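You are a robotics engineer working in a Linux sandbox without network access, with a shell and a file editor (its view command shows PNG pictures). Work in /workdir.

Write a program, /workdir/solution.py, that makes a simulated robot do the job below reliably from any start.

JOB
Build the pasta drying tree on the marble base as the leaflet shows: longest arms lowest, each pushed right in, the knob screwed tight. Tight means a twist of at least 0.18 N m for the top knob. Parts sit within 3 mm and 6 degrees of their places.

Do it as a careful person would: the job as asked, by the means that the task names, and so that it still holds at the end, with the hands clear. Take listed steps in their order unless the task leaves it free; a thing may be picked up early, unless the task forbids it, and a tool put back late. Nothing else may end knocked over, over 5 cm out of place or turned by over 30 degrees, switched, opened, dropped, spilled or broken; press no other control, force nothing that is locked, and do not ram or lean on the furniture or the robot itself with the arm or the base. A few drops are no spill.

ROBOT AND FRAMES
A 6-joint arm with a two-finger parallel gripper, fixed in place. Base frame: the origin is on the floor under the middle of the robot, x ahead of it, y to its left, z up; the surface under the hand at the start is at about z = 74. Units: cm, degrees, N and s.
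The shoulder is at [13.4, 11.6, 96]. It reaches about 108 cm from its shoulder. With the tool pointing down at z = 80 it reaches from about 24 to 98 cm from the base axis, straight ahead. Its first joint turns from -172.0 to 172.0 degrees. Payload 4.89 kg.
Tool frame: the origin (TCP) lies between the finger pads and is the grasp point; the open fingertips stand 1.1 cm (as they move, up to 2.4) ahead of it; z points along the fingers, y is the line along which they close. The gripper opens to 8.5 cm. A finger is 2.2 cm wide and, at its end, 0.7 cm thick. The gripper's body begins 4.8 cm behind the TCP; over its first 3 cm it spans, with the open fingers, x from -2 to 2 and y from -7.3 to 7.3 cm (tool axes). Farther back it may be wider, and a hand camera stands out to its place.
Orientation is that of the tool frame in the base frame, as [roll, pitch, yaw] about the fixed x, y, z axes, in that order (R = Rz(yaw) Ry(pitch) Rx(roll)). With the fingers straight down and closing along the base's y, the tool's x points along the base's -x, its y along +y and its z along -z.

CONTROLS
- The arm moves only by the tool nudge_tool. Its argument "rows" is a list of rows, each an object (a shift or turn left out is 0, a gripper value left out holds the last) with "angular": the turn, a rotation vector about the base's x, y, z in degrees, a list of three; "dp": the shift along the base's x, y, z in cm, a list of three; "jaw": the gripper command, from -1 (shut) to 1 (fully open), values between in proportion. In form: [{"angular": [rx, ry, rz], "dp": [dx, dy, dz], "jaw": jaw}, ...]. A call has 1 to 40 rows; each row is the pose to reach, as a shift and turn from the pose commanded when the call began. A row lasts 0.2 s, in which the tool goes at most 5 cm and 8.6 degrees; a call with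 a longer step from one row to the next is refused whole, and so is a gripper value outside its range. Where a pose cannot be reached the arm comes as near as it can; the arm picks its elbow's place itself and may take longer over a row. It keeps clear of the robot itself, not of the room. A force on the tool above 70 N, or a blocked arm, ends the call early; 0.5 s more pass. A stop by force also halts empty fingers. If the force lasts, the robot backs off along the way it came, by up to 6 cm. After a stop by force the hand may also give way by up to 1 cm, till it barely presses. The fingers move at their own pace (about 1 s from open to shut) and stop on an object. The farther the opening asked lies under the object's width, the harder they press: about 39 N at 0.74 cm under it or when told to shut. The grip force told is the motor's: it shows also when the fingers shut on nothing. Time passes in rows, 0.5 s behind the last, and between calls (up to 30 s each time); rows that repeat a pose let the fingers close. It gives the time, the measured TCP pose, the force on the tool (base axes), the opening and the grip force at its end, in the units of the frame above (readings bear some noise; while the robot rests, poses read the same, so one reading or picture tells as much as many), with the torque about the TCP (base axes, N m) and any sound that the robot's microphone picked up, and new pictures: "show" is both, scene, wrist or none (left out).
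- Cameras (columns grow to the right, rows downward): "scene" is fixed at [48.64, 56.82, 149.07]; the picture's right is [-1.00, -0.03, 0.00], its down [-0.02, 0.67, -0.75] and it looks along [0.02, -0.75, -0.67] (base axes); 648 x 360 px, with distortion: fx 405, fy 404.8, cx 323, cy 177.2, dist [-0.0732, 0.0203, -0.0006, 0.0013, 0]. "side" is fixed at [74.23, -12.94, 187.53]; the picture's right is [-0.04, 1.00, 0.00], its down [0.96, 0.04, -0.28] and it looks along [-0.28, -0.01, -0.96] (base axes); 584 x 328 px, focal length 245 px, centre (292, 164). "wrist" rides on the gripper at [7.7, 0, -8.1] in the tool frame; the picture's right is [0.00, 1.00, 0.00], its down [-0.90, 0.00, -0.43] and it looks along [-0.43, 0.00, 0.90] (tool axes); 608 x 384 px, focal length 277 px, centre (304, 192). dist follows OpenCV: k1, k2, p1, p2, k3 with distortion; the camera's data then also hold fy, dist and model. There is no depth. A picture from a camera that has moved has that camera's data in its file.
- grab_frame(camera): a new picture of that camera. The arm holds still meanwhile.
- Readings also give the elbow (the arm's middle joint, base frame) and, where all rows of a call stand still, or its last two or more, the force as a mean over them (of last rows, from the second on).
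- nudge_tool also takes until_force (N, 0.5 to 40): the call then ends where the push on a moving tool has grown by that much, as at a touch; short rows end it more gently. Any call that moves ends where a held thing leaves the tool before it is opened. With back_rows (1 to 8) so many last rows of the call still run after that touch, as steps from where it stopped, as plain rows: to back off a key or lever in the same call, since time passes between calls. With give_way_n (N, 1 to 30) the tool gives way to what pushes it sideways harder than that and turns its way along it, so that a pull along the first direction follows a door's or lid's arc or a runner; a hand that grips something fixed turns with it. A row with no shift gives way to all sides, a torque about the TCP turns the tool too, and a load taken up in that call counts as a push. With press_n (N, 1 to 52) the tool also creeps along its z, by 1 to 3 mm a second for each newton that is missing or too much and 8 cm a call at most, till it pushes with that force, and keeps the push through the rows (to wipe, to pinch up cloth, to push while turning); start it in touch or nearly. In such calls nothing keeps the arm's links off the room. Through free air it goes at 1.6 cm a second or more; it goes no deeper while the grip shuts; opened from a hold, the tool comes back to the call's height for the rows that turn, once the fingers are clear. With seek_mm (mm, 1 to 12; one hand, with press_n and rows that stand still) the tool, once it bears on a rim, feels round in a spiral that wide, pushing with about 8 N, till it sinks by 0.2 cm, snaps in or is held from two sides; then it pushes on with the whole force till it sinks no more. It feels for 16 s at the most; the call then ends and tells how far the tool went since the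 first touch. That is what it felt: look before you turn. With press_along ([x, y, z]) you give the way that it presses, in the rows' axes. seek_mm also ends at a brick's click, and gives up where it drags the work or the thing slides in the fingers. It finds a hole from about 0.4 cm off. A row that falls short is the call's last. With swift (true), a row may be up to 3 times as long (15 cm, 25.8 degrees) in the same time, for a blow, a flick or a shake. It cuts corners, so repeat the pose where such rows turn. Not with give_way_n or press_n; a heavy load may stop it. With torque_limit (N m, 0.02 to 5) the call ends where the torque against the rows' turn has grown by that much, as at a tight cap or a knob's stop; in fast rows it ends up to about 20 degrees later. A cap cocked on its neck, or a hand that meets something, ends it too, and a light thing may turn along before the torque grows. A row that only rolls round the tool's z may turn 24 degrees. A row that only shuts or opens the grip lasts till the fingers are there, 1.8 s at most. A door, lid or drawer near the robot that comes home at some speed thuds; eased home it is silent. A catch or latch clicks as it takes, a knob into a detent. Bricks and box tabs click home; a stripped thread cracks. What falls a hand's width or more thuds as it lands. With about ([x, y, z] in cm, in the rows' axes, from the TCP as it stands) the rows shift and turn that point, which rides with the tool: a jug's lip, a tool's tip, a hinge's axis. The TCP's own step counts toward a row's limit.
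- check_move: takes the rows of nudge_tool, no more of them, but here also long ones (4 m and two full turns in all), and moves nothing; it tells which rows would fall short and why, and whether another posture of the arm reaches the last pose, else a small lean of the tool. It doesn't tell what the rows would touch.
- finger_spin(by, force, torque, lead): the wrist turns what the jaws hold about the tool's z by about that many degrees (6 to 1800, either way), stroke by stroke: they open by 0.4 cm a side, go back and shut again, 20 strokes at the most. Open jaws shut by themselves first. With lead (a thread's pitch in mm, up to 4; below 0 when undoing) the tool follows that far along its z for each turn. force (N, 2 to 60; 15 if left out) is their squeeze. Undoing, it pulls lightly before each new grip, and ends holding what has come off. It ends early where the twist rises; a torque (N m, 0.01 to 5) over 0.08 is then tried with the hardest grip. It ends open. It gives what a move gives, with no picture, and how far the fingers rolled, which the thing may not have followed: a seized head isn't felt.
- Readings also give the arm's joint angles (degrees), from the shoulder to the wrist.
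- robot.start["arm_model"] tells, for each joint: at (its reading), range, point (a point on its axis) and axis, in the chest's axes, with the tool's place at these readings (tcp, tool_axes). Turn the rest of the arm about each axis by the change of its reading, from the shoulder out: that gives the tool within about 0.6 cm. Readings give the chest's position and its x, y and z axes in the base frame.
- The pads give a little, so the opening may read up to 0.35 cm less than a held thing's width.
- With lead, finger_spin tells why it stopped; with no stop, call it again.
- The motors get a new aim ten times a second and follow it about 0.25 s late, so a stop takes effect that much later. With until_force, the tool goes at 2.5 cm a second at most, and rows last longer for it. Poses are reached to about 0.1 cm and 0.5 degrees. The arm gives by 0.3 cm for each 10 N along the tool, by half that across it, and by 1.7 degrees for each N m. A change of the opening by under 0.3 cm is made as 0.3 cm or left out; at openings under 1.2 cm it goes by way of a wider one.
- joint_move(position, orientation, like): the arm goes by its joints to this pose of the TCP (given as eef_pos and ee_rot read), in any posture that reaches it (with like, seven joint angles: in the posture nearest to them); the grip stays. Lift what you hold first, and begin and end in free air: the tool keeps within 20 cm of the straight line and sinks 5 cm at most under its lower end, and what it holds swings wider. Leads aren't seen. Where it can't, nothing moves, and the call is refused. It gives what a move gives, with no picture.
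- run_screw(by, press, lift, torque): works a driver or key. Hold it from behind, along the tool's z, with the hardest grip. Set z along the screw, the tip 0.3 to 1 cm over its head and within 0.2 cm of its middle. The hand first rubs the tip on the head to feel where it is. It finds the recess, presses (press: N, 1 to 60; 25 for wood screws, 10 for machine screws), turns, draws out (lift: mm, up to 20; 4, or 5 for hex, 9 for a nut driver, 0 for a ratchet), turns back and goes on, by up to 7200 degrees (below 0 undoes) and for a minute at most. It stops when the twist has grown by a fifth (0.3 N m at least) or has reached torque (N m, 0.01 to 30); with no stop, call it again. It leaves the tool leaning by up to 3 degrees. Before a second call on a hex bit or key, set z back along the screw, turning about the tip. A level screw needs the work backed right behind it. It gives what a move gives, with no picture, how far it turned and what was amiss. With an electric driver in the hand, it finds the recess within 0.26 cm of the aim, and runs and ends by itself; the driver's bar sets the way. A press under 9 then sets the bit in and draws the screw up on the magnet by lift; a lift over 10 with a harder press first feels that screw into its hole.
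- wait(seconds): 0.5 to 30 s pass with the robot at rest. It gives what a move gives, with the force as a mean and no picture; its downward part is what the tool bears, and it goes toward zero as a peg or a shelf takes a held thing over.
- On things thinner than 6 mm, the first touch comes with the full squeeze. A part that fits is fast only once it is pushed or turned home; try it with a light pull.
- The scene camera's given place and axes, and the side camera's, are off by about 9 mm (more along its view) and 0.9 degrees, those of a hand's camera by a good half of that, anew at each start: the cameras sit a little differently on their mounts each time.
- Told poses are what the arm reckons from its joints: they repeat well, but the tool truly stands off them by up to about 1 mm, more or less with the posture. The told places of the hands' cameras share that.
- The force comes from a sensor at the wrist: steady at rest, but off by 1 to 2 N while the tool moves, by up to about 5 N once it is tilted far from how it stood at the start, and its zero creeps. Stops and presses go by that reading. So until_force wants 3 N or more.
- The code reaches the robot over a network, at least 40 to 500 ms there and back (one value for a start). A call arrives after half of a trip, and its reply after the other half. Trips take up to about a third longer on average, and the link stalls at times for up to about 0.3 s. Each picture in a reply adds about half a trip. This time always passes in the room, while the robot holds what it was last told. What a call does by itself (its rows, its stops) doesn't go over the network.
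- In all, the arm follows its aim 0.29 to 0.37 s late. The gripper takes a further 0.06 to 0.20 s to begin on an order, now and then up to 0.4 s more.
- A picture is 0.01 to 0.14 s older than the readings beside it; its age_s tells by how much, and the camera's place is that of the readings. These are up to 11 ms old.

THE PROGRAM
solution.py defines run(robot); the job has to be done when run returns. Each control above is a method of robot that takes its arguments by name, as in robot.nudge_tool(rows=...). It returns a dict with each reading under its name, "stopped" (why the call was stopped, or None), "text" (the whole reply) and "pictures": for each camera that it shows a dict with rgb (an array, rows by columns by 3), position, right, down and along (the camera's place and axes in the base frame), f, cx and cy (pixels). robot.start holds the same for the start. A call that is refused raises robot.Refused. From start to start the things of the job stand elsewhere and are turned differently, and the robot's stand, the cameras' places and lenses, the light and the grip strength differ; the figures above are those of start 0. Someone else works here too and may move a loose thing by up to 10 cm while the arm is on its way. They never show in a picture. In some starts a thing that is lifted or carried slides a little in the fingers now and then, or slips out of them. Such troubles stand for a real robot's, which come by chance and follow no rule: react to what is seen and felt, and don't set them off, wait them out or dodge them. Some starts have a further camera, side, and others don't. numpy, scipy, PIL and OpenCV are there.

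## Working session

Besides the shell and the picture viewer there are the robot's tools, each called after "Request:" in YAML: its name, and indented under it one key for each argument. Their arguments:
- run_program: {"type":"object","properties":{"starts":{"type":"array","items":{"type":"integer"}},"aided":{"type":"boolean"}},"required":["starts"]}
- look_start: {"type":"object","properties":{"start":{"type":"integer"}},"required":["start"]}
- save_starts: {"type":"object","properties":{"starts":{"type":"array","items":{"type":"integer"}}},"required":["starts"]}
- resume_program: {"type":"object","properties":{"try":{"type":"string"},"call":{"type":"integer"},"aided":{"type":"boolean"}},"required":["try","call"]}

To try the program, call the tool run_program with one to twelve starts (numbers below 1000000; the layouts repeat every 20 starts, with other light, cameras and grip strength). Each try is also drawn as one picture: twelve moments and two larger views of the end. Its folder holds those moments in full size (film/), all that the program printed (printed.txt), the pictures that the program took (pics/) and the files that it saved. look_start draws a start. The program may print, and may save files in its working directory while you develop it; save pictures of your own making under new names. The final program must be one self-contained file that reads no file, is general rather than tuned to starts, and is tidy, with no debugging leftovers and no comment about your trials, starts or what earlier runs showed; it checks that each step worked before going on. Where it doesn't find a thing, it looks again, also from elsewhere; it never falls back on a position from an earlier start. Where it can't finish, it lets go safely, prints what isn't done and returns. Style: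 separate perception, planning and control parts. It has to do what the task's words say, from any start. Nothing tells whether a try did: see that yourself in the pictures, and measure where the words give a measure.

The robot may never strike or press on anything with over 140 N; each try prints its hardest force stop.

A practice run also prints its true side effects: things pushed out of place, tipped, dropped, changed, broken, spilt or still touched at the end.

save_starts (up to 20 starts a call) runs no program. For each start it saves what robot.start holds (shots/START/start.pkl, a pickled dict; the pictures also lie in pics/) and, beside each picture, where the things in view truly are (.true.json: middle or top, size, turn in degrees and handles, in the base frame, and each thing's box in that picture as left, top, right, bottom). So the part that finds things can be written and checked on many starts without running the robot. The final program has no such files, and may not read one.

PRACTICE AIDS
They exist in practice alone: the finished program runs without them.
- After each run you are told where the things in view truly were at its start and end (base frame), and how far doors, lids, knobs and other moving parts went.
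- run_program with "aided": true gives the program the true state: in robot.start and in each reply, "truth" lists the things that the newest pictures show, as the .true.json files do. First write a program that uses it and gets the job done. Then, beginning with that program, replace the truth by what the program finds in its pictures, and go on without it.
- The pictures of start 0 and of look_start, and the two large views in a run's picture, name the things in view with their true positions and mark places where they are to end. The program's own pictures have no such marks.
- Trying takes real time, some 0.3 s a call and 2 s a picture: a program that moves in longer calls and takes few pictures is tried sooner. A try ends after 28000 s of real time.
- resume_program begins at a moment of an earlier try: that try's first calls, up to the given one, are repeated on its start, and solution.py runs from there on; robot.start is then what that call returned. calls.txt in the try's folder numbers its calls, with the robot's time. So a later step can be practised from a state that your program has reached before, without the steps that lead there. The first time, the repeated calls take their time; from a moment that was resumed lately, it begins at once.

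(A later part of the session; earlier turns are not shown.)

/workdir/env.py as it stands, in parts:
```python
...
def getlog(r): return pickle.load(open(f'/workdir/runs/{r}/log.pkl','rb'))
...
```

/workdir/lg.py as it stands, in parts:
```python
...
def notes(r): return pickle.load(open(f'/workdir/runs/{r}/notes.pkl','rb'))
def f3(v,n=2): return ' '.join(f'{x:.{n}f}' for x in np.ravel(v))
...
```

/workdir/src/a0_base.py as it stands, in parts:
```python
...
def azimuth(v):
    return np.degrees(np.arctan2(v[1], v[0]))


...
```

```bash
cd /workdir && cat src/a3b_grasp.py src/a4_control.py
```

```text
# ---- Where things are, and where they belong ----

class Site:
    """The table and what is on it. Parts that are built in keep their poses in the rod's frame."""

    def __init__(self, table, leaflet, rod):
        self.table, self.leaflet, self.rod = table, leaflet, rod
        self.loose, self.racks, self.built = [], [], []

    @property
    def marble(self):
        return Part(MARBLE, self.rod @ pose(-ROD_SHOULDER * UP))

    def in_room(self, part):
        return Part(part.kind, self.rod @ part.pose)

    def tree(self, without=None):
        """The marble, the rod and the built parts, but for one, as solids."""
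        top = STUD.length
        rod = Solid(self.rod @ pose((top - ROD_SHOULDER) / 2 * UP), (0.71 * ROD_WIDTH, (top + ROD_SHOULDER) / 2))
        return [self.marble.solid(), rod] + [self.in_room(part).solid() for part in self.built if part is not without]

    def solids(self, without=None):
        """All that the arm has to keep clear of, but for one part and the rack that it lies in."""
        deep, wide, _ = self.table.half
        top = self.table.frame @ pose(self.table.half[2] * UP)
        room = [Solid(top @ pose(-10 * UP), (300, 300, 10)), Solid(top @ pose((deep + 104, 0, 0)), (100, 300, 28))]
        room += [Solid(top @ pose((0, side * (wide + 106), 0)), (300, 100, 16)) for side in (1, -1)]
        raised = without and without.centre[2] > TABLE + without.kind.radius + 0.2
        racks = [rack for rack in self.racks if not raised or rack.distance(without.centre) > 1.0]
        loose = [part.solid() for part in self.loose if part is not without]
        return room + leaflet_solids(self.leaflet, 0.7) + racks + loose + self.tree(without)

    def screens(self):
        """What may hide a loose part."""
        return leaflet_solids(self.leaflet, 0.3) + [Solid(each.frame, np.add(each.half, 0.3)) for each in self.tree()]

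    def to_do(self):
        """The kinds of the parts that are not built in yet, in the leaflet's order."""
        kinds = list(LEAFLET_STEPS)
        for part in self.built:
            kinds.remove(part.kind)
        return kinds

    def built_in(self, family):
        return [part for part in self.built if part.kind.family == family]

    def hub_for(self, kind):
        """The hub that takes the arms of this kind."""
        return self.built_in("hub")[ARMS.index(kind)]

    def seats(self, kind):
        """The poses in the rod's frame at which the next part of this kind may go."""
        if kind not in ARMS:
            stacked = sum(part.kind.length for part in self.built if part.kind not in ARMS)
            return [pose((MARBLE.length / 2 + stacked + kind.length / 2 - ROD_SHOULDER) * UP)]
        hub = self.hub_for(kind)
        reach = hub.kind.radius - SOCKET_DEPTH + kind.length / 2
        seats = [hub.pose @ lying(reach * heading(yaw), yaw + 180) for yaw in hub.kind.sockets]
        return [seat for seat in seats if all(np.linalg.norm(part.centre - seat[:3, 3]) > 3 for part in self.built)]


# ---- Grasps ----

HOVER, LIFT, STAND_OFF = 7.0, 6.0, 1.5
REGRIP_GAP = 3.6  # the opening with which the fingers pass an arm that is built in


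def jaw_gap(kind):
    """The opening with which the fingers pass a part."""
    return 2.3 if kind in ARMS else 2 * kind.radius + 2.0


def pinch(kind, tilt, lowest):
    """The tool's pose with its pads on the z axis, tilted this far from straight down, and reaching this low."""
    tip, (cos, sin, _) = fingertip(2 * kind.radius), heading(tilt)
    return pose(((1 - tip) * sin, 0, lowest + tip * cos + 1.1 * abs(sin)), leaning(0, tilt))


def grip_at(kind, tilt, shallow=False):
    """The tool's pose in the frame of a part that it holds. A shallow grip keeps it off what the part lies on."""
    slant = abs(heading(tilt)[1])
    if kind in ARMS:
        return inverse(lying(0, 0)) @ pinch(kind, tilt, -0.33 if shallow else -0.65 - 0.4 * slant)
    lowest = {LONG_SLEEVE: -1.0, KNOB: -0.8 - 0.6 * slant}.get(kind, 0.35 - kind.length / 2)
    return backed(pinch(kind, tilt, lowest), 0.4 * shallow)


def tilts(kind, staging):
    """The tilts with which a part may be held, with their costs."""
    if staging:
        return {tilt: abs(tilt - 30) / 30 for tilt in range(-44, 61, 4)}
    if kind in ARMS:
        return {45: 0.0, 33: 0.4, 55: 0.8, 22: 1.2, 11: 2.4, 0: 3.6}
    return {0: 0.0} if kind is KNOB else {60: 0.0, 53: 0.4, 45: 1.2, 30: 2.4, 15: 3.0, 0: 3.0}


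def spins(step):
    return [upright(0, yaw) for yaw in range(0, 360, step)]


def like_poses(kind, frame, step):
    """The poses, step degrees apart, that are as good as this one for a part of this kind."""
    ends = [frame] if kind is KNOB else [frame, frame @ pose(0, turn(180, 0, 0))]
    return [end @ each for end in ends for each in spins(step)]


def carrying(held):
    """The hand and the part in it as balls in the tool frame."""
    kind = held.kind
    levels = np.linspace(-0.5, 0.5, int(kind.length / kind.radius) + 1) * max(kind.length - kind.radius, 0)
    centres = place(held.pose, levels[:, None] * UP)
    return np.r_[hand_balls(2 * kind.radius), np.c_[centres, np.full(len(centres), 1.1 * kind.radius)]]


# ---- Paths of the tool ----

def pick_path(tool):
    """The tool's poses from where it looks at a part to where it has lifted it."""
    return [backed(tool, HOVER), backed(tool, HOVER / 2), backed(tool, 1.5), tool, shifted(tool, 2 * UP),
            shifted(tool, LIFT * UP)]


def rod_lookouts(rod, tool):
    """Two poses beside the rod from which the camera sees its top past the part; tool is the pose at the seat."""
    yaw = azimuth(tool[:3, 0] + tool[:3, 2])
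    rise = max(rod[2, 3] - 1.0 - tool[2, 3], 1.5)
    return [shifted(tool, rise * UP - 6.0 * heading(yaw) + side * heading(yaw + 90)) for side in (4.0, -4.0)]


def climb(beside, above):
    """The corner of the way from a pose beside the rod to one above it."""
    return shifted(above, 0.6 * (beside - above)[:3, 3] * (1, 1, 0))


def entry(kind, rod, seat, gap):
    """The part's pose when it lacks this gap to the mouth of its socket, or to the top of the stud."""
    if kind in ARMS:
        return backed(seat, SOCKET_DEPTH + gap)
    return shifted(seat, (rod[2, 3] + STUD.length + gap + kind.length / 2 - seat[2, 3]) * UP)


def put_path(kind, rod, seat, grip):
    """The tool's poses from where it measures to where it has left the part."""
    first, last = entry(kind, rod, seat, STAND_OFF) @ grip, seat @ grip
    lookouts = [] if kind in ARMS else rod_lookouts(rod, last)
    corner = [climb(lookouts[-1], first)] if lookouts else []
    halfway = shifted(last, (first - last)[:3, 3] / 2)
    return lookouts + corner + [first, halfway, last, backed(last, 3), backed(last, HOVER)]


def socket_lookouts(site, seat, held):
    """Two tool poses near a socket: one at which the held arm's tip stands out, and one that shows the socket."""
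    half, axis, aside = held.kind.length / 2, seat[:3, 2], np.cross(UP, seat[:3, 2])
    moves = box_corners((1.5, 3, 5, 7, 9), (0, 2.5, -2.5, 4, -4, 6, -6), (0, 2, 5), (0, 12, 24))
    frames = np.array([pose(seat[:3, 3] - (SOCKET_DEPTH + gap) * axis + side * aside + rise * UP,
                            turn(*-tilt * aside) @ seat[:3, :3]) for gap, side, rise, tilt in moves])
    tools, detours = frames @ inverse(held.pose), np.linalg.norm(moves * (1, 1, 1, 0.25), axis=1)
    cameras = tools @ CAMERA_MOUNT
    tips, tails, eyes = frames[:, :3] @ (0, 0, half, 1), frames[:, :3] @ (0, 0, -half, 1), cameras[:, :3, 3]

    sight = tips + np.linspace(0, 45, 90)[:, None, None] * unit(tips - eyes)
    wood = site.tree()[1:] + site.racks + [part.solid() for part in site.loose] + leaflet_solids(site.leaflet, 0)
    to_wood, to_marble, to_table = (np.min([solid.distance(sight).min(0) for solid in solids], 0)
                                    for solids in (wood, site.tree()[:1], [site.table]))
    tip_costs = 30 * ramp(to_wood, 1.6, 0.3) + 10 * ramp(to_marble, 2.0, 0.3) + 15 * (to_table > 0)

    mouth = place(seat, (half - SOCKET_DEPTH) * UP)
    x, y, z = np.einsum("nij,pni->jpn", cameras[:, :3, :3], np.array([[mouth], [mouth + 3.5 * axis]]) - eyes)
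    off_centre = np.maximum(np.abs(x) / 1.0, np.abs(y) / 0.62) / np.maximum(z, 0.1)
    sight = mouth + np.linspace(0, 1, 30)[:, None] * (eyes - mouth)[:, None]
    socket_costs = (30 * ramp(off_centre.max(0), 0.8, 1.1) + 20 * ramp(unit(mouth - eyes) @ axis, 0.45, 0.15)
                    + 20 * ramp(segment_distance(sight, tails, tips).min(1), 1.1, 0.5))
    balls, solids = carrying(held), site.solids()
    found = [cheapest(tools, costs + detours, balls, solids, 1.0) for costs in (tip_costs, socket_costs)]
    return [tools[0] if each is None else each for each in found]


def path_costs(paths, balls, solids):
    """What speaks against each path of tool poses, infinite where it can't be taken; and its first posture."""
    paths = np.array(paths)
    joints = joints_for(paths.reshape(-1, 4, 4)).reshape(*paths.shape[:2], 6)
    room = joint_room(joints).min(1)
    able = (room > 0) & (np.abs(np.diff(joints, axis=1)).max((1, 2)) < 60) & (paths[:, 0, 2, 2] < -0.3)
    costs = np.full(len(paths), np.inf)
    if able.any():
        least = gaps(joints[able].reshape(-1, 6), balls, solids).reshape(-1, able.sum(), paths.shape[1]).min(2)
        cramped = 3 * (ramp(least, 2.0, 0.0) ** 2).sum(0) + 3 * ramp(room[able], 14, 0) ** 2
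        costs[able] = np.where(least.min(0) > 0.1, cramped, np.inf)
    return costs, joints[:, 0]


def passable(path, kind, solids):
    """Whether a planned path can still be taken, now that it has been corrected by what was measured."""
    joints = joints_for(path)
    return joint_room(joints).min() > -3 and clearance(joints, hand_balls(jaw_gap(kind)), solids).min() > -0.3


# ---- Choosing how to bring a part to its place ----

@dataclass
class Plan:
    part: Part
    pick: np.ndarray  # the one of the part's like poses that the grip refers to
    grip: np.ndarray
    put: np.ndarray
    cost: float


def ways_in(site, kind, grip):
    """The poses at which a part that is held this way may be built in, with their costs and first postures."""
    rolls = np.arange(-60, 61, 15)
    turns = [upright(0, roll) for roll in rolls] if kind in ARMS else spins(90 if kind.sockets else 10)
    seats = [site.rod @ seat @ each for seat in site.seats(kind) for each in turns]
    paths = [put_path(kind, site.rod, seat, grip) for seat in seats]
    costs, joints = path_costs(paths, hand_balls(jaw_gap(kind)), site.solids())
    if kind in ARMS:
        costs += np.resize(np.abs(rolls) / 25, len(seats))
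    return seats, costs, joints


def ways_to(site, part, frames, grip):
    """Those frames in which a resting part can be taken or left with this grip, with costs and first postures."""
    frames = [frame for frame in frames if abs((frame @ grip)[2, 1]) < 0.1 and (frame @ grip)[2, 2] < -0.3]
    paths = np.reshape([pick_path(frame @ grip) for frame in frames], (-1, 6, 4, 4))
    return frames, *path_costs(paths, hand_balls(jaw_gap(part.kind)), site.solids(part))


def plan_part(site, parts, tool, spot=None):
    """The best way to bring one of these like parts to its seat, or to this spot on the table; None if there's none."""
    kind, staging, now, best = parts[0].kind, spot is not None, joints_for([tool])[0], None
    step = 3 if staging else 90 if kind.sockets else 10
    for (tilt, cost), yaw in product(tilts(kind, staging).items(), range(0, 90, 10) if step == 90 else [0]):
        known = {}
        for part in parts:
            shallow = part.has_fallen or staging and kind.family != "sleeve"
            grip = upright(0, yaw) @ grip_at(kind, tilt, shallow)
            picks, costs, joints = ways_to(site, part, like_poses(kind, part.pose, step), grip)
            if not np.isfinite(costs).any():
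                continue
            if shallow not in known:
                known[shallow] = (ways_to(site, part, like_poses(kind, spot, step), grip) if staging
                                  else ways_in(site, kind, grip))
            puts, put_costs, put_joints = known[shallow]
            total = ((cost + costs + effort(now, joints) / 250)[:, None] + put_costs
                     + effort(joints[:, None], put_joints) / 250)
            total -= 2 * (len(parts) > 1) * ramp(np.hypot(*(part.centre - site.rod[:3, 3])[:2]), 32, 18)
            if np.isfinite(total).any() and np.nanmin(total) < (best.cost if best else np.inf):
                pick, put = np.unravel_index(np.nanargmin(total), total.shape)
                best = Plan(part, picks[pick], grip, puts[put], total[pick, put])
    return best


def plan_regrip(site, part):
    """The grip with which an arm that is built in can be pushed on; None if it is out of reach."""
    kind, seat = part.kind, site.rod @ part.pose
    choices = list(product(tilts(kind, False).items(), range(-60, 61, 15)))
    grips = [upright(0, roll) @ grip_at(kind, tilt) for (tilt, _), roll in choices]
    paths = [put_path(kind, site.rod, seat, grip) for grip in grips]
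    costs = path_costs(paths, hand_balls(REGRIP_GAP), site.solids(part))[0]
    costs += [cost + abs(roll) / 25 for (_, cost), roll in choices]
    return grips[costs.argmin()] if np.isfinite(costs).any() else None


AWKWARD = 10.0  # the cost from which a part is better put down somewhere else first


def next_choice(site, kind):
    """The loose parts of a kind to choose from: any arm, else the farthest, as the growing tree gets in the way."""
    parts = [part for part in site.loose if part.kind is kind]
    return parts if kind in ARMS else sorted(parts, key=lambda part: np.linalg.norm(part.centre - SHOULDER))[-1:]


def rehearse(site, tool):
    """Goes through the steps that are left. Yields each part that is hard to reach, and the site as it is by then."""
    later = Site(site.table, site.leaflet, site.rod)
    later.loose, later.racks, later.built = list(site.loose), site.racks, list(site.built)
    for kind in site.to_do():
        parts = next_choice(later, kind)
        plan = parts and plan_part(later, parts, tool)
        if parts and (not plan or plan.cost > AWKWARD):
            yield plan.part if plan else parts[0], later
        if parts:
            later.loose.remove(plan.part if plan else parts[0])
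        later.built.append(Part(kind, inverse(later.rod) @ plan.put if plan else later.seats(kind)[0]))


def free_spots(site, part):
    """A few poses at which the part may rest on the table, the handiest first."""
    kind, (deep, wide, half) = part.kind, site.table.half
    lies = kind in ARMS
    grid = box_corners(np.arange(-deep, deep, 2), np.arange(-wide, wide, 2), [half], range(0, 180, 30) if lies else [0])
    spots, yaws = place(site.table.frame, grid[:, :3]), grid[:, 3]
    axes = spots + lies * kind.length * np.linspace(-0.5, 0.5, 7)[:, None, None] * heading(yaws)
    room = np.min([solid.distance(axes + UP).min(0) for solid in site.solids(part)[1:] + site.racks], 0) - kind.radius
    to_edge = ((deep, wide) - np.abs(place(inverse(site.table.frame), axes)[..., :2])).min((0, 2))
    costs = (np.abs(np.hypot(*(spots - SHOULDER)[:, :2].T) - 62) / 10 + np.linalg.norm(spots - part.centre, axis=1) / 60
             + 4 * ramp(np.hypot(*(spots - site.rod[:3, 3])[:, :2].T), 30, 15) + 4 * ramp(room, 9, 3)
             + 2 * ramp(to_edge, 10, 5) + lies * np.abs(wrap(yaws - azimuth((spots - SHOULDER).T) - 40, 180)) / 60)
    costs[(room < 3) | (to_edge < 5)] = np.inf
    for _ in range(12):
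        best = costs.argmin()
        if np.isfinite(costs[best]):
            yield (lying(spots[best] + kind.radius * UP, yaws[best]) if lies
                   else upright(spots[best] + kind.length / 2 * UP))
        costs[np.linalg.norm(spots - spots[best], axis=1) < 6] = np.inf


def plan_staging(site, part, later, tool):
    """A way to put a part on a free spot of the table where it is easier to reach later; None if there's none."""
    def later_cost(resting):
        plan = plan_part(later, [resting], tool)
        return plan.cost if plan else np.inf

    limit = later_cost(part) - 1.5
    spots = [(later_cost(Part(part.kind, spot)) + 0.2 * rank, spot) for rank, spot in enumerate(free_spots(site, part))]
    plans = (plan_part(site, [part], tool, spot) for cost, spot in sorted(spots, key=lambda each: each[0])
             if cost < limit)
    return next(filter(None, plans), None)


def plan_rescue(site, part):
    """A way to take a fallen part with any grip that there is room for, and to leave it as it is on a free spot."""
    kind, axis = part.kind, part.pose[:3, 2]
    alongs = np.linspace(-1, 1, 7) * (kind.length / 2 - 1.2) if kind.slender else [0]
    choices = [(upright(part.centre + along * axis, yaw) @ pinch(kind, tilt, -0.33 if kind in ARMS else -0.7),
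                abs(tilt - 20) / 30 + abs(along) / 5 + 2 * skew * np.sqrt(1 - skew ** 2) + skew)
               for yaw, tilt, along in product(range(0, 360, 5), range(-40, 71, 10), alongs)
               for skew in [abs(heading(yaw + 90) @ axis)] if skew < 0.35 or skew > 0.9 and kind in (SHORT_SLEEVE, KNOB)]
    tools, costs = zip(*choices)
    costs = path_costs([pick_path(tool) for tool in tools], hand_balls(jaw_gap(kind)), site.solids(part))[0] + costs
    if not np.isfinite(costs).any():
        return None
    grip = inverse(part.pose) @ tools[costs.argmin()]
    height = TABLE + 0.2 + kind.radius * np.hypot(*axis[:2]) + kind.length / 2 * abs(axis[2])
    for spot in free_spots(site, part):
        frames = [pose((*spot[:2, 3], height)) @ each @ pose(0, part.pose[:3, :3]) for each in spins(10)]
        frames, put_costs, _ = ways_to(site, part, frames, grip)
        if np.isfinite(put_costs).any():
            return Plan(part, part.pose, grip, frames[put_costs.argmin()], costs.min())
    return None


def moves_ahead(site, tool):
    """Yields the parts that are better moved before their turn, each with the function that plans its move."""
    for part, later in rehearse(site, tool):
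        yield part, partial(plan_staging, site, later=later, tool=tool)
        if not plan_part(later, [part], tool):
            for each in sorted(site.loose, key=lambda each: np.linalg.norm(each.centre - part.centre)):
                if each.has_fallen and each.solid().distance(part.centre) < 6:
                    yield each, partial(plan_rescue, site)


def places_to_leave(site, held, tool):
    """Poses at which the held part can be left on the table; for an arm, with room for the fingertips below it."""
    part = Part(held.kind, tool @ held.pose)
    for spot in free_spots(site, part):
        frames = like_poses(part.kind, shifted(spot, 0.6 * (part.kind in ARMS) * UP), 3)
        frames, costs, _ = ways_to(site, part, frames, inverse(held.pose))
        if np.isfinite(costs).any():
            yield frames[costs.argmin()]


# ======================================================================================
# Control: moves, the gripper and pictures.
# ======================================================================================

class Arm:
    """Drives the robot, and keeps track of where its tool is and what it holds."""

    def __init__(self, robot):
        self.robot = robot
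        self.reply = robot.start
        self.pose = self.measured()  # as commanded
        self.readings = 1  # on how many readings that pose rests
        self.jaw = WIDEST
        self.held = None  # the part in the hand, with its pose in the tool frame
        self.hand_camera = HandCamera()

    def measured(self):
        return pose(self.reply["eef_pos"], Rotation.from_euler("xyz", self.reply["ee_rot"], degrees=True).as_matrix())

    @property
    def opening(self):
        return self.reply["grip_width"]

    @property
    def stopped(self):
        return self.reply["stopped"] or ""

    @property
    def load(self):
        """The pose of the held part."""
        return self.pose @ self.held.pose

    def tool_for(self, frame):
        """The tool's pose that brings the held part to this pose."""
        return frame @ inverse(self.held.pose)

    def balls(self):
        return carrying(self.held) if self.held else np.r_[hand_balls(self.opening), hand_balls(self.jaw)]

    def resume(self):
        """Takes up the pose at which the robot has ended a call by itself."""
        self.pose, self.readings = self.measured(), 1

    def call(self, control, **arguments):
        try:
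            self.reply = control(**arguments)
        except self.robot.Refused as refusal:
            raise Trouble(f"the robot refused a call: {refusal}") from refusal

    def send(self, poses, **options):
        """Runs one row for each pose. Returns whether the move ended early, which only its options may allow."""
        while poses:
            rows = []
            for each in poses[:40]:
                swing = turn_vector(each[:3, :3] @ self.pose[:3, :3].T)
                if np.linalg.norm(swing) > 165:
                    break
                rows.append({"dp": (each - self.pose)[:3, 3].tolist(), "angular": swing.tolist(),
                             "jaw": float(np.clip(2 * self.jaw / WIDEST - 1, -1, 1))})
            self.call(self.robot.nudge_tool, rows=rows, **options)
            self.pose, poses = poses[len(rows) - 1], poses[len(rows):]
            miss = offset(self.pose, self.measured())
            early = self.stopped or np.linalg.norm(miss[:3]) > 1.0 or np.linalg.norm(miss[3:]) > 3.0
            if early:
                self.resume()
            self.check_grip()
            if early and not options:
                raise Trouble(self.stopped or "the arm fell short of its aim")
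            if early:
                return True
        return False

    def move(self, *goals, step=3.0, **options):
        """Goes straight from goal to goal, by at most step for each row."""
        if joint_room(joints_for(goals)).min() < -5:
            raise Trouble("the pose is out of reach")
        poses, last = [], self.pose
        for goal in goals:
            change = offset(last, goal)
            count = int(max(np.linalg.norm(change[:3]) / step, np.linalg.norm(change[3:]) / 6.0)) + 1
            poses += [nudged(last, change * (i + 1) / count) for i in range(count)]
            last = goal
        return self.send(poses, **options)

    def feel(self, goal, step, force):
        """Goes straight toward the goal until the force has grown by this much. Returns whether it has."""
        way = unit((goal - self.pose)[:3, 3] + 1e-9)
        touched = self.move(goal, step=step, until_force=force)
        if "on the row's line" in self.stopped:
            self.pose = shifted(goal, way * ((self.pose - goal)[:3, 3] @ way))
        return touched

    def go(self, goal, solids):
        """Takes the tool to a pose by a way that is clear of the solids, with a short halt at each corner."""
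        corners, poses = route(self.pose, goal, self.balls(), solids), [self.pose]
        for start, end in zip(corners, corners[1:]):
            if np.abs(end - start).max() < 0.01:
                continue
            way = forward(sweep(start, end, 0.4))[0]
            for here, onward in zip(way, way[1:]):
                change = offset(poses[-1], onward)
                if np.linalg.norm(change[:3]) > 4.8 or np.linalg.norm(change[3:]) > 8.3:
                    poses.append(here)
            poses += [way[-1]] * 2
        self.send(poses[1:])

    def seek(self, force):
        """Feels round for a hole straight below, and pushes what is held into it."""
        self.send([self.pose] * 2, press_n=force, press_along=[0, 0, -1], seek_mm=2)
        self.resume()

    def spin(self, degrees, torque):
        """Screws what lies between the fingers. Returns how far they rolled, and whether the torque was reached."""
        self.held = None
        self.call(self.robot.finger_spin, by=degrees, force=20, torque=torque, lead=THREAD_PITCH * np.sign(degrees))
        self.resume()
        self.jaw = self.opening
        if self.opening < KNOB.radius:
            raise Slipped("the knob is not between the fingers")
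        return abs(self.reply["fingers rolled"]), "torque asked" in self.stopped

    def set_jaw(self, opening):
        self.jaw = opening
        self.send([self.pose])

    def grip(self, part):
        """Shuts the fingers on a part, whose pose is given in the room. They bring it to the middle between them."""
        self.set_jaw(0.0)
        tool = nudged(self.pose, offset(self.pose, self.measured()) * (1, 0, 1, 0, 1, 0))
        self.held = Part(part.kind, inverse(tool) @ part.pose)
        try:
            self.check_grip(0.82 if part.kind in ARMS else 0.65)
        except Slipped:
            self.release(part.kind)
            raise

    def check_grip(self, least=0.65):
        """The opening has to match the held part, and be at least this share of its greatest width."""
        kind = self.held and self.held.kind
        if kind and ("left the tool" in self.stopped or not least < self.opening / (2 * kind.radius) < 1.25):
            self.held = None
            raise Slipped(f"the {kind.name} is not in the hand")

    def release(self, kind):
        """Opens the fingers and draws them back from a part of this kind."""
        self.held = None
        self.set_jaw(jaw_gap(kind))
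        self.move(backed(self.pose, 2), backed(self.pose, HOVER), step=1.5)

    def look(self):
        """A picture from the hand camera, once the arm has settled. It also keeps the commanded pose from drifting."""
        self.call(self.robot.nudge_tool, rows=[{}], show="wrist")
        view = View(self.reply["pictures"]["wrist"], self.hand_camera, self.opening)
        self.readings = min(self.readings + 1, 8)
        self.pose = nudged(self.pose, offset(self.pose, view.tool) / self.readings)
        self.check_grip()
        return view
```

```bash
cd /workdir && cat dev/rec.py dev/drop.py dev/d2.py lc.py t13.py; python lc.py 026_start325 | head -60; ls runs/026_start325 runs/026_start325/* | head -50
```

```text
# ---------------- development harness ----------------
import pickle, time, sys, traceback
np.set_printoptions(precision=3, suppress=True, linewidth=170)
_REC = None
def _plain(x):
    if isinstance(x, Kind): return x.name
    if isinstance(x, Part): return ('Part', x.kind.name, x.pose.copy())
    if isinstance(x, Solid): return ('Solid', x.frame, tuple(x.half))
    if isinstance(x, Fit): return ('Fit', x.pose, x.support)
    if isinstance(x, Plan): return ('Plan', _plain(x.part), x.pick, x.grip, x.put, x.cost)
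    if isinstance(x, View): return ('View', x.call)
    if isinstance(x, Site): return dict(table=_plain(x.table), leaflet=x.leaflet, rod=x.rod, loose=_plain(x.loose), racks=_plain(x.racks), built=_plain(x.built))
    if isinstance(x, (list, tuple)): return [_plain(y) for y in x]
    if isinstance(x, dict): return {k: _plain(y) for k, y in x.items()}
    return x if isinstance(x, (np.ndarray, float, int, str, bool, np.generic, type(None))) else None
class Rec:
    def __init__(s, robot):
        s.r = robot; s.start = robot.start; s.Refused = robot.Refused; s.log = [('start', {}, robot.start)]; s.notes = []; s.depth = 0
    def __getattr__(s, name):
        f = getattr(s.r, name)
        def call(**kw):
            try: r = f(**kw)
            except Exception as e:
                s.log.append((name, kw, {'refused': str(e)})); raise
            s.log.append((name, kw, r)); return r
        return call
    def save(s): pickle.dump(s.log, open('log.pkl', 'wb')); pickle.dump(s.notes, open('notes.pkl', 'wb'))
def _trace(name):
    f = globals()[name]
    def g(*a, **k):
        args = _plain(a), _plain(k); _REC.depth += 1
        try: r = f(*a, **k)
        finally: _REC.depth -= 1
        if not _REC.depth: _REC.notes.append((len(_REC.log) - 1, name, args, _plain(r)))
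        return r
    globals()[name] = g
def _method(cls, name):
    f = getattr(cls, name)
    def g(self, *a, **k):
        sc = getattr(self, 'scout', self); arm = self.arm
        _REC.notes.append((len(_REC.log) - 1, '>' + name, _plain(a), dict(site=_plain(sc.site), held=_plain(arm.held), pose=arm.pose, jaw=arm.jaw, area=sc.area, cam=(arm.hand_camera.error, arm.hand_camera.cast), origin=getattr(self, 'origin', None))))
        try:
            r = f(self, *a, **k); _REC.notes.append((len(_REC.log) - 1, '<' + name, _plain(a), _plain(r))); return r
        except Trouble as e:
            if not hasattr(e, 'noted'): e.noted = 1; _REC.notes.append((len(_REC.log) - 1, '!' + name, str(e), None))
            raise
    setattr(cls, name, g)
_K = {k.name: k for k in LEAFLET_STEPS}
def _site(d):
    s=Site(Solid(*d['table'][1:]),d['leaflet'],d['rod']);s.loose=[Part(_K[p[1]],p[2]) for p in d['loose']];s.built=[Part(_K[p[1]],p[2]) for p in d['built']];s.racks=[Solid(*r[1:]) for r in d['racks']];return s
def _restore(robot, blob):
    import base64
    d = pickle.loads(base64.b64decode(blob)); robot.start = dict(robot.start, pictures={'scene': dict(position=[0, 0, 150], along=[.6, 0, -.8])})
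    b = Builder(robot); b.scout.site = _site(d['site']); b.scout.area = d['area']; b.arm.pose = d['pose']; b.arm.jaw = d['jaw']; b.origin = d.get('origin')
    b.arm.held = d['held'] and Part(_K[d['held'][1]], d['held'][2]); b.arm.hand_camera.error, b.arm.hand_camera.cast = d['cam']
    return b
_init = View.__init__
def _view(s, *a): _init(s, *a); s.call = len(_REC.log) - 1
View.__init__ = _view
for _n in ('fit', 'fit_held', 'fit_rod', 'fit_resting', 'find_parts', 'find_fallen', 'plan_part', 'plan_staging', 'plan_rescue', 'calibrate', 'find_marble', 'find_leaflet', 'fit_in_socket', 'fit_hub', 'fit_on_rod', 'marble_has_stayed'): _trace(_n)
for _n in ('explore', 'take_stock', 'take', 'put_down', 'thread', 'push_in', 'set_knob', 'tighten', 'step', 'inspect', 'push_home', 'bring_within_reach', 'find_hole', 'put_away', 'push_on', 'seen_lack', 'slide_down', 'measure_socket'):
    for _c in (Builder, Scout):
        if hasattr(_c, _n): _method(_c, _n)
_run = run
def run(robot):
    global _REC
    _REC = robot = Rec(robot)
    try: (globals().get('experiment') or _run)(robot)
    except Exception: print(traceback.format_exc()[-900:])
    finally: robot.save()

def _drop_along(arm, poses, k):
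    """test only: open the fingers from row k on while the tool goes on a little"""
    kind = arm.held.kind; head, tail = poses[:max(k - 30, 0)], poses[max(k - 30, 0):k + 3]; k -= len(head)
    if head: _send(arm, head)
    rows = [dict(dp=(p - arm.pose)[:3, 3].tolist(), angular=turn_vector(p[:3, :3] @ arm.pose[:3, :3].T).tolist(),
                 jaw=-1.0 if i < k else float(2 * (2 * kind.radius + 1.0) / WIDEST - 1)) for i, p in enumerate(tail + tail[-1:] * 2)]
    arm.call(arm.robot.nudge_tool, rows=rows); arm.resume(); arm.held = None
    print('DROP', kind.name, 'call', len(_REC.log) - 1, 'at', np.round(tail[min(k, len(tail) - 1)][:3, 3]))
    raise Slipped('injected')
_send = Arm.send
_WHEN = [None]
def _send2(self, poses, **options):
    if _WHEN[0] is not None and self.held and not options and len(poses) >= 3:
        share, _WHEN[0] = _WHEN[0], None
        _drop_along(self, poses, int(share * len(poses)))
    return _send(self, poses, **options)
Arm.send = _send2

_RNG = [None]; _LEFT = [4]; _take = Builder.take; _close = Builder.close_on; _IN = [None]
def _take2(self, plan, replan):
    rng = _RNG[0]; _IN[0] = None
    if _LEFT[0] and rng.random() < (.17 if plan.part.kind in ARMS else .3):
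        _LEFT[0] -= 1; _IN[0] = 'lift' if rng.random() < .5 else 'carry'
    try: r = _take(self, plan, replan)
    finally: mode, _IN[0] = _IN[0], None
    if mode == 'carry': _WHEN[0] = rng.random() * .8
    return r
def _close2(self, part, tool):
    _close(self, part, tool)
    if _IN[0] == 'lift': _IN[0] = None; _WHEN[0] = .7
Builder.take = _take2; Builder.close_on = _close2; Builder.PATIENCE = 5
def experiment(robot):
    _RNG[0] = np.random.default_rng(int(1000 * abs(sum(robot.start['pictures']['scene']['position']))))
    _run(robot)
from lg import *
def compact(r):
    L=getlog(r);N=notes(r);line='';out=[]
    def flush():
        nonlocal line
        if line: out.append(line)
        line=''
    ev=sorted([(c,1,i,(name,args,res)) for i,(c,name,args,res) in enumerate(N)]+[(i,0,0,x) for i,x in enumerate(L) if i])
    for c,t,_,e in ev:
        if t==0:
            n,k,x=e
            if 'refused' in x: line+=' REFUSED'
            elif n=='finger_spin': line+=f" spin[{x['fingers rolled']:.0f} {(x['stopped'] or '')[:60]}]"
            elif k.get('until_force')==3: line+='.'
            elif k.get('seek_mm'): line+=' SEEK'
            elif x['stopped'] and 'changed by as much' not in x['stopped']: line+=f" STOP{c}[{x['stopped'][:60]}]"
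            continue
        name,args,res=e
        if name in('>step','>explore','>inspect','>put_down'): flush();line=f"{c} {L[c][2].get('time_s',0):.0f}s {name[1:]} {args[0] if name=='>step' else ''}"
        elif name[0]=='!': line+=f' !!{c}:{args}'
        elif name=='fit_held':
            o=offset(args[0][1],res) if res is not None else np.full(6,9.);line+=f" H({f3(o[:3])},{o[4]:.1f})"
        elif name=='fit_resting':
            o=offset(args[0][0][2],res[1])
            if np.linalg.norm(o[:3])>.3 or np.nanmin(res[2][:2])<.7: line+=f" L({f3(o[:3],1)}|{f3(res[2],1)})"
        elif name in('fit_hub','fit_on_rod'):
            o=offset(args[0][0]['rod']@args[0][1][2],res[1]);line+=f" F({f3(o[:3])},{o[5]:.1f}|{f3(res[2][1:],1)})"
        elif name in('<probe','<find_hole'): line+=' x' if res is None else f' P{res:.2f}'
        elif name=='plan_rescue': line+=' RESCUE' if res else ' norescue'
        elif name=='<seen_lack': line+=' S-' if res is None else f' S{res:.2f}'
        elif name=='<push_on': line+=f' PUSH{res:.2f}'
        elif name=='<push_home' and not res: line+=' DOUBT'
        elif name=='<slide_down' and not res: line+=' UNFELT'
        elif name in('find_parts','find_fallen'): line+=f' {len(res)}/{len(args[0][1])}'
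    flush();out.append(f'end {len(L)} calls {L[-1][2].get("time_s",0):.0f}s')
    return out
if __name__=='__main__':
    for r in sys.argv[1:]:
        print('==',r)
        for l in compact(r): print(l)
from lg import *
import glob
def surveys(r):
    L=getlog(r);N=notes(r)
    for i,(c,n,a,res) in enumerate(N):
        if n=='>take_stock':
            found=next(x[3] for x in N[i:] if x[1]=='find_parts');s=mksite(res['site'])
            yield c,[view(r,x[1],L) for x in a[0]],s,res['area'],[Part(K[p[1]],p[2]) for p in found]
def feats(kind,P,V,screens):
    out=[]
    for v in V:
        t=np.arange(-kind.length/2+.4,kind.length/2-.3,.4);pts=place(P,t[:,None]*UP);ok=v.shows(v.project(pts))&~behind_fingers(v,pts)
        for s in screens: ok&=~s.hides(pts,v.camera[:3,3])
        if ok.sum()<12: continue
        side=unit(np.cross(P[:3,2],v.camera[:3,3]-P[:3,3]))
        rgb=v.colours(v.project(pts[ok]+np.array([0,-.9,.9])[:,None,None]*side))
        w=warmth(rgb)-v.hand_camera.cast;b=brightness(rgb)
        out.append((np.median(w[0]),np.percentile(np.abs(b[0,2:]-b[0,:-2]),75),np.mean(((b[0]>b[1:]+.03)|(w[1:]<.15)).all(0)),np.median(w[1:].max(0)-w[0])))
    return np.median(out,0) if out else np.full(4,np.nan)
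if __name__=='__main__':
  rows=[]
  for r in sys.argv[1:]:
    first=None
    for c,V,s,area,found in surveys(r):
        first=first or found
        if c>430: break
        top=TopView(V,area,np.add(s.table.half[:2],4),s.screens());allowed=top.within(Solid(area,s.table.half),-1.0)
        kinds=[k for k in ARMS if k in s.to_do()][-1:]
        for kind in kinds:
          for h in (RACK_HEIGHT,.5,1.3,2.9):
            for score,part in lying_candidates(top,kind,h,allowed):
                if any(overlap(part,o) for o in found if o.kind is not kind): continue
                f=fit_resting(part,V,top.screens,(4,3,2) if h==RACK_HEIGHT else (6,4,3,2),h!=RACK_HEIGHT)
                true=any(o.kind is kind and np.linalg.norm(o.centre-f.pose[:3,3])<3 and abs(o.pose[:3,2]@f.pose[:3,2])>.99 for o in first)
                if true and h!=RACK_HEIGHT: continue
                if true or f.outer>.4: print(r[-3:],c,'T' if true else 'f',h,f3(f.pose[:3,3],1),'score %.2f'%score,f3(f.support[:2]),'|',f3(feats(kind,f.pose,V,top.screens)),flush=True)
== 026_start325
0 0s explore  18/19 18/19 18/19 H(-0.01 0.02 -0.05,0.1)
58 168s put_down  H(0.00 -0.01 -0.03,0.0)
74 208s put_down 
79 218s step long sleeve L(-0.7 0.1 -0.0|nan 0.9 1.0) H(0.05 0.00 -0.04,0.0) F(-0.03 -0.01 -0.06,0.0|1.0 0.9)
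105 286s step pale hub H(-0.25 0.02 -0.13,0.3) F(-0.05 -0.02 -0.10,-0.8|0.9 1.0)
127 351s step long arm H(-0.00 0.01 0.08,0.0) F(-0.08 -0.03 -0.08,0.1|0.8 1.0). P-0.15 S-0.03
145 393s step long arm H(-0.00 0.02 -0.02,0.0) F(-0.11 -0.05 -0.06,1.1|0.8 0.9). P-0.00 S0.10
164 433s step long arm H(-0.00 -0.00 0.03,0.0) F(-0.05 -0.02 -0.05,0.5|0.9 1.0). P-0.08 S-0.03
182 476s step long arm !!191:injected
191 494s explore  12/14 12/14 14/14 H(0.00 -0.00 0.03,0.0)
235 625s put_down  H(0.00 -0.00 -0.02,0.0)
252 669s put_down 
257 680s step long arm H(0.00 -0.01 0.03,-0.0) F(-0.09 -0.06 -0.03,0.4|0.7 1.0). P-0.10 S0.03
284 738s step short sleeve H(0.10 0.02 -0.10,0.2) SEEK F(-0.01 -0.00 -0.02,-0.0|0.6 0.9)
303 795s step dark hub H(-0.05 -0.05 0.04,-0.1) F(0.00 0.02 -0.05,-0.8|0.6 0.9)
323 846s step medium arm H(0.00 0.02 0.04,0.0) F(-0.00 0.02 -0.06,0.2|0.7 1.0). P-0.04 S0.02
341 884s step medium arm H(0.00 -0.01 0.03,0.0) F(0.02 -0.03 -0.12,0.3|0.7 1.0). P-0.10 S-0.02
359 922s step medium arm H(-0.00 -0.04 -0.04,-0.0) F(-0.05 -0.01 -0.10,0.3|0.8 1.0). P0.05 S0.01
378 964s step medium arm H(0.00 -0.01 -0.00,-0.0) F(-0.04 0.04 -0.05,-0.3|0.8 1.0). P-0.12 S0.00
395 1008s step short sleeve H(0.13 -0.01 -0.11,0.2) SEEK F(-0.06 -0.06 -0.11,-0.0|0.8 0.8)
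413 1068s step pale hub H(-0.02 0.00 -0.07,-0.0) F(-0.03 0.00 -0.12,-0.2|0.9 1.0)
439 1132s step short arm H(0.00 -0.00 0.02,0.0) F(-0.04 0.00 -0.13,0.1|0.8 0.9)... P-0.10 S-0.02
463 1177s step short arm H(0.00 -0.00 0.03,0.0) F(-0.01 0.01 -0.15,-0.5|0.8 1.0). P-0.07 S0.02
481 1216s step short arm H(0.00 -0.01 -0.06,0.0) F(-0.01 0.00 -0.14,-0.4|0.8 0.9). P-0.07 S-0.03
500 1258s step short arm L(-0.5 -0.2 -0.5|0.1 0.3 nan) !!504:the short arm is not where it was
504 1264s explore  1/2 1/2 2/2 norescue
540 1356s step short arm !!540:no short arm was found within reach
540 1356s explore  2/2 norescue
557 1419s step short arm !!557:no short arm was found within reach
557 1419s explore  1/2 1/2 1/2
591 1504s step short arm !!591:no short arm was found within reach
591 1504s explore  1/2 1/2 2/2 norescue
625 1609s step short arm !!625:no short arm was found within reach
end 628 calls 1646s
runs/026_start325/calls.txt
runs/026_start325/film.png
runs/026_start325/log.pkl
runs/026_start325/notes.pkl
runs/026_start325/printed.txt
runs/026_start325/solution.py

runs/026_start325:
calls.txt
film
film.png
log.pkl
notes.pkl
pics
printed.txt
solution.py

runs/026_start325/film:
00_0s.png
01_39s.png
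02_94s.png
03_172s.png
04_256s.png
05_377s.png
06_527s.png
07_756s.png
08_1060s.png
09_1245s.png
10_1461s.png
11_1646s.png

runs/026_start325/pics:
000_scene.json
000_scene.png
000_side.json
000_side.png
000_wrist.json
000_wrist.png
005_wrist.json
005_wrist.png
008_wrist.json
008_wrist.png
010_wrist.json
010_wrist.png
013_wrist.json
013_wrist.png
017_wrist.json
017_wrist.png
020_wrist.json
020_wrist.png
```

```bash
cd /workdir && cat lg.py; cat t25.py; cat > t33.py <<'E'
from lg import *
r=sys.argv[1];L=getlog(r);N=notes(r)
T=L[0][2].get('truth') or []
for t in T: print(t.get('name'),t.get('middle') or t.get('top'),t.get('turn'))
for c,n,a,res in N:
    if n in('find_parts','find_fallen'):
        print(c,n,[(p[1][:7],f3(p[2][:3,3],1),round(float(azimuth(p[2][:3,2])))) for p in res if 'short a' in p[1]])
E
python t33.py 026_start325
```

```text
from env import *
def notes(r): return pickle.load(open(f'/workdir/runs/{r}/notes.pkl','rb'))
def f3(v,n=2): return ' '.join(f'{x:.{n}f}' for x in np.ravel(v))
def show(r,a=0,b=9999,calls=True):
    L=getlog(r);N=notes(r)
    for i in range(a,min(b+1,len(L))):
        n,k,x=L[i]
        if calls and i:
            o=' '.join(f'{q}={k[q]}' for q in k if q not in('rows','show','press_along'))
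            w=k.get('rows',[{}]);d=w[-1].get('dp',(0,0,0))
            if 'refused' in x: print(i,'REFUSED',x['refused'])
            else: print(i,f"{x['time_s']:.0f}s",'look' if k.get('show') else f"{len(w)}r[{f3(d,1)}] {o}",'@',f3(x['eef_pos']),'F',f3(x['force'],1),f"w{x['grip_width']:.2f}",(x['stopped'] or '')[:70])
        for c,name,args,res in N:
            if c!=i: continue
            if name[0]=='!': print('   ',name,args)
            elif name[0]=='>':
                if name in('>step','>explore','>inspect'): print('   ',name,args[0] if args else '')
            elif name[0]=='<':
                if name in('<find_hole','<probe','<push_on','<seen_lack','<slide_down','<push_home'): print('   ',name,res)
            elif name=='fit': print('   ',name,args[0][0],f3(offset(args[0][1],res[1])),'|',f3(res[2]))
            elif name=='fit_held': print('   ',name,args[0][0],res is not None and f3(offset(args[0][1],res)))
            elif name in('fit_hub','fit_on_rod','fit_in_socket'): print('   ',name,f3(offset(args[0][0]['rod']@args[0][1][2],res[1])),'|',f3(res[2]))
            elif name=='fit_resting': print('   ',name,f3(offset(args[0][0][2],res[1])),'|',f3(res[2]))
            elif name=='fit_rod': print('   ',name,None if res is None else f3(offset(args[0][0],res)))
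            elif name=='find_parts': print('   ',name,len(res),'of',len(args[0][1]))
            elif name.startswith('plan') and i>31: print('   ',name,res and f"tilt {np.degrees(np.arccos(-(res[2]@res[3])[2,2].clip(-1,1))):.0f} roll {np.degrees(np.arcsin((res[4]@res[3])[2,1])):.0f} cost {res[5]:.1f}")
import functools
@functools.lru_cache
def cam(r):
    c=[x[3]['cam'] for x in notes(r) if x[1][0]=='>'][-1];return HandCamera(*c)
def view(r,i,L=None):
    x=(L or getlog(r))[i][2];v=View(x['pictures']['wrist'],cam(r),x['grip_width']);v.call=i;return v
K={k.name:k for k in LEAFLET_STEPS}
def mksite(d):
    s=Site(Solid(*d['table'][1:]),d['leaflet'],d['rod']);s.loose=[Part(K[p[1]],p[2]) for p in d['loose']];s.built=[Part(K[p[1]],p[2]) for p in d['built']];s.racks=[Solid(*r[1:]) for r in d['racks']];return s
def blob(r,call,name='>step'):
    import base64
    x=[x for x in notes(r) if x[1]==name and x[0]==call][0];return f"_BLOB={base64.b64encode(pickle.dumps(x[3])).decode()!r}\n_ARGS={base64.b64encode(pickle.dumps(x[2])).decode()!r}\n"
if __name__=='__main__': show(sys.argv[1],*map(int,sys.argv[2:]))
from t13 import *
ims=[]
for r,p,k in [('024_start214',(44,-35,76),1),('025_start303',(51.1,-56.5,81.4),-1)]:
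    SV=list(surveys(r));c,V,s,area,found=SV[-1] if k<0 else [x for x in SV if x[0]>451][1];p=np.array(p)
    ok=[v for v in V if 40<v.project(p)[0]<570 and 40<v.project(p)[1]<340]
    ok.sort(key=lambda v:np.linalg.norm(v.camera[:3,3]-p))
    print(r,c,len(V),len(ok))
    for v in (ok*2)[:4]:
        z=Zoom(v,v.project(p),156,120,2);z.text(r[-3:]);ims.append(z.im)
cv2.imwrite('v/a.png',np.vstack([np.hstack(ims[i:i+4]) for i in range(0,8,4)])[...,::-1])
marble base None None
long sleeve None None
pale hub None None
long arm None None
long arm None None
long arm None None
long arm None None
short sleeve None None
dark hub None None
medium arm None None
medium arm None None
medium arm None None
medium arm None None
short sleeve None None
pale hub None None
short arm None None
32 find_parts [('short a', '40.1 -49.3 76.1', -42), ('short a', '35.7 -54.0 76.1', -42), ('short a', '99.3 -9.4 76.1', 107)]
49 find_parts [('short a', '40.1 -49.3 76.1', -42), ('short a', '35.7 -54.0 76.1', -42), ('short a', '99.4 -9.4 76.1', 107)]
49 find_fallen [('short a', '40.1 -49.3 76.1', -42), ('short a', '35.7 -54.0 76.1', -42), ('short a', '99.4 -9.4 76.1', 107)]
208 find_parts [('short a', '35.7 -54.0 76.1', -43), ('short a', '99.3 -9.4 76.1', 107), ('short a', '40.0 -49.3 76.1', -43)]
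225 find_parts [('short a', '35.7 -54.0 76.1', -43), ('short a', '40.0 -49.3 76.1', -42), ('short a', '99.3 -9.4 76.1', 107)]
225 find_fallen [('short a', '35.7 -54.0 76.1', -43), ('short a', '40.0 -49.3 76.1', -42), ('short a', '99.3 -9.4 76.1', 107), ('short a', '93.8 -12.7 77.1', 105)]
523 find_parts []
540 find_parts []
540 find_fallen [('short a', '88.4 -8.6 74.3', 17)]
557 find_parts [('short a', '88.3 -8.6 74.3', 17)]
574 find_parts []
591 find_parts []
591 find_fallen []
608 find_parts []
625 find_parts []
625 find_fallen [('short a', '98.7 -5.5 74.2', 17)]
```

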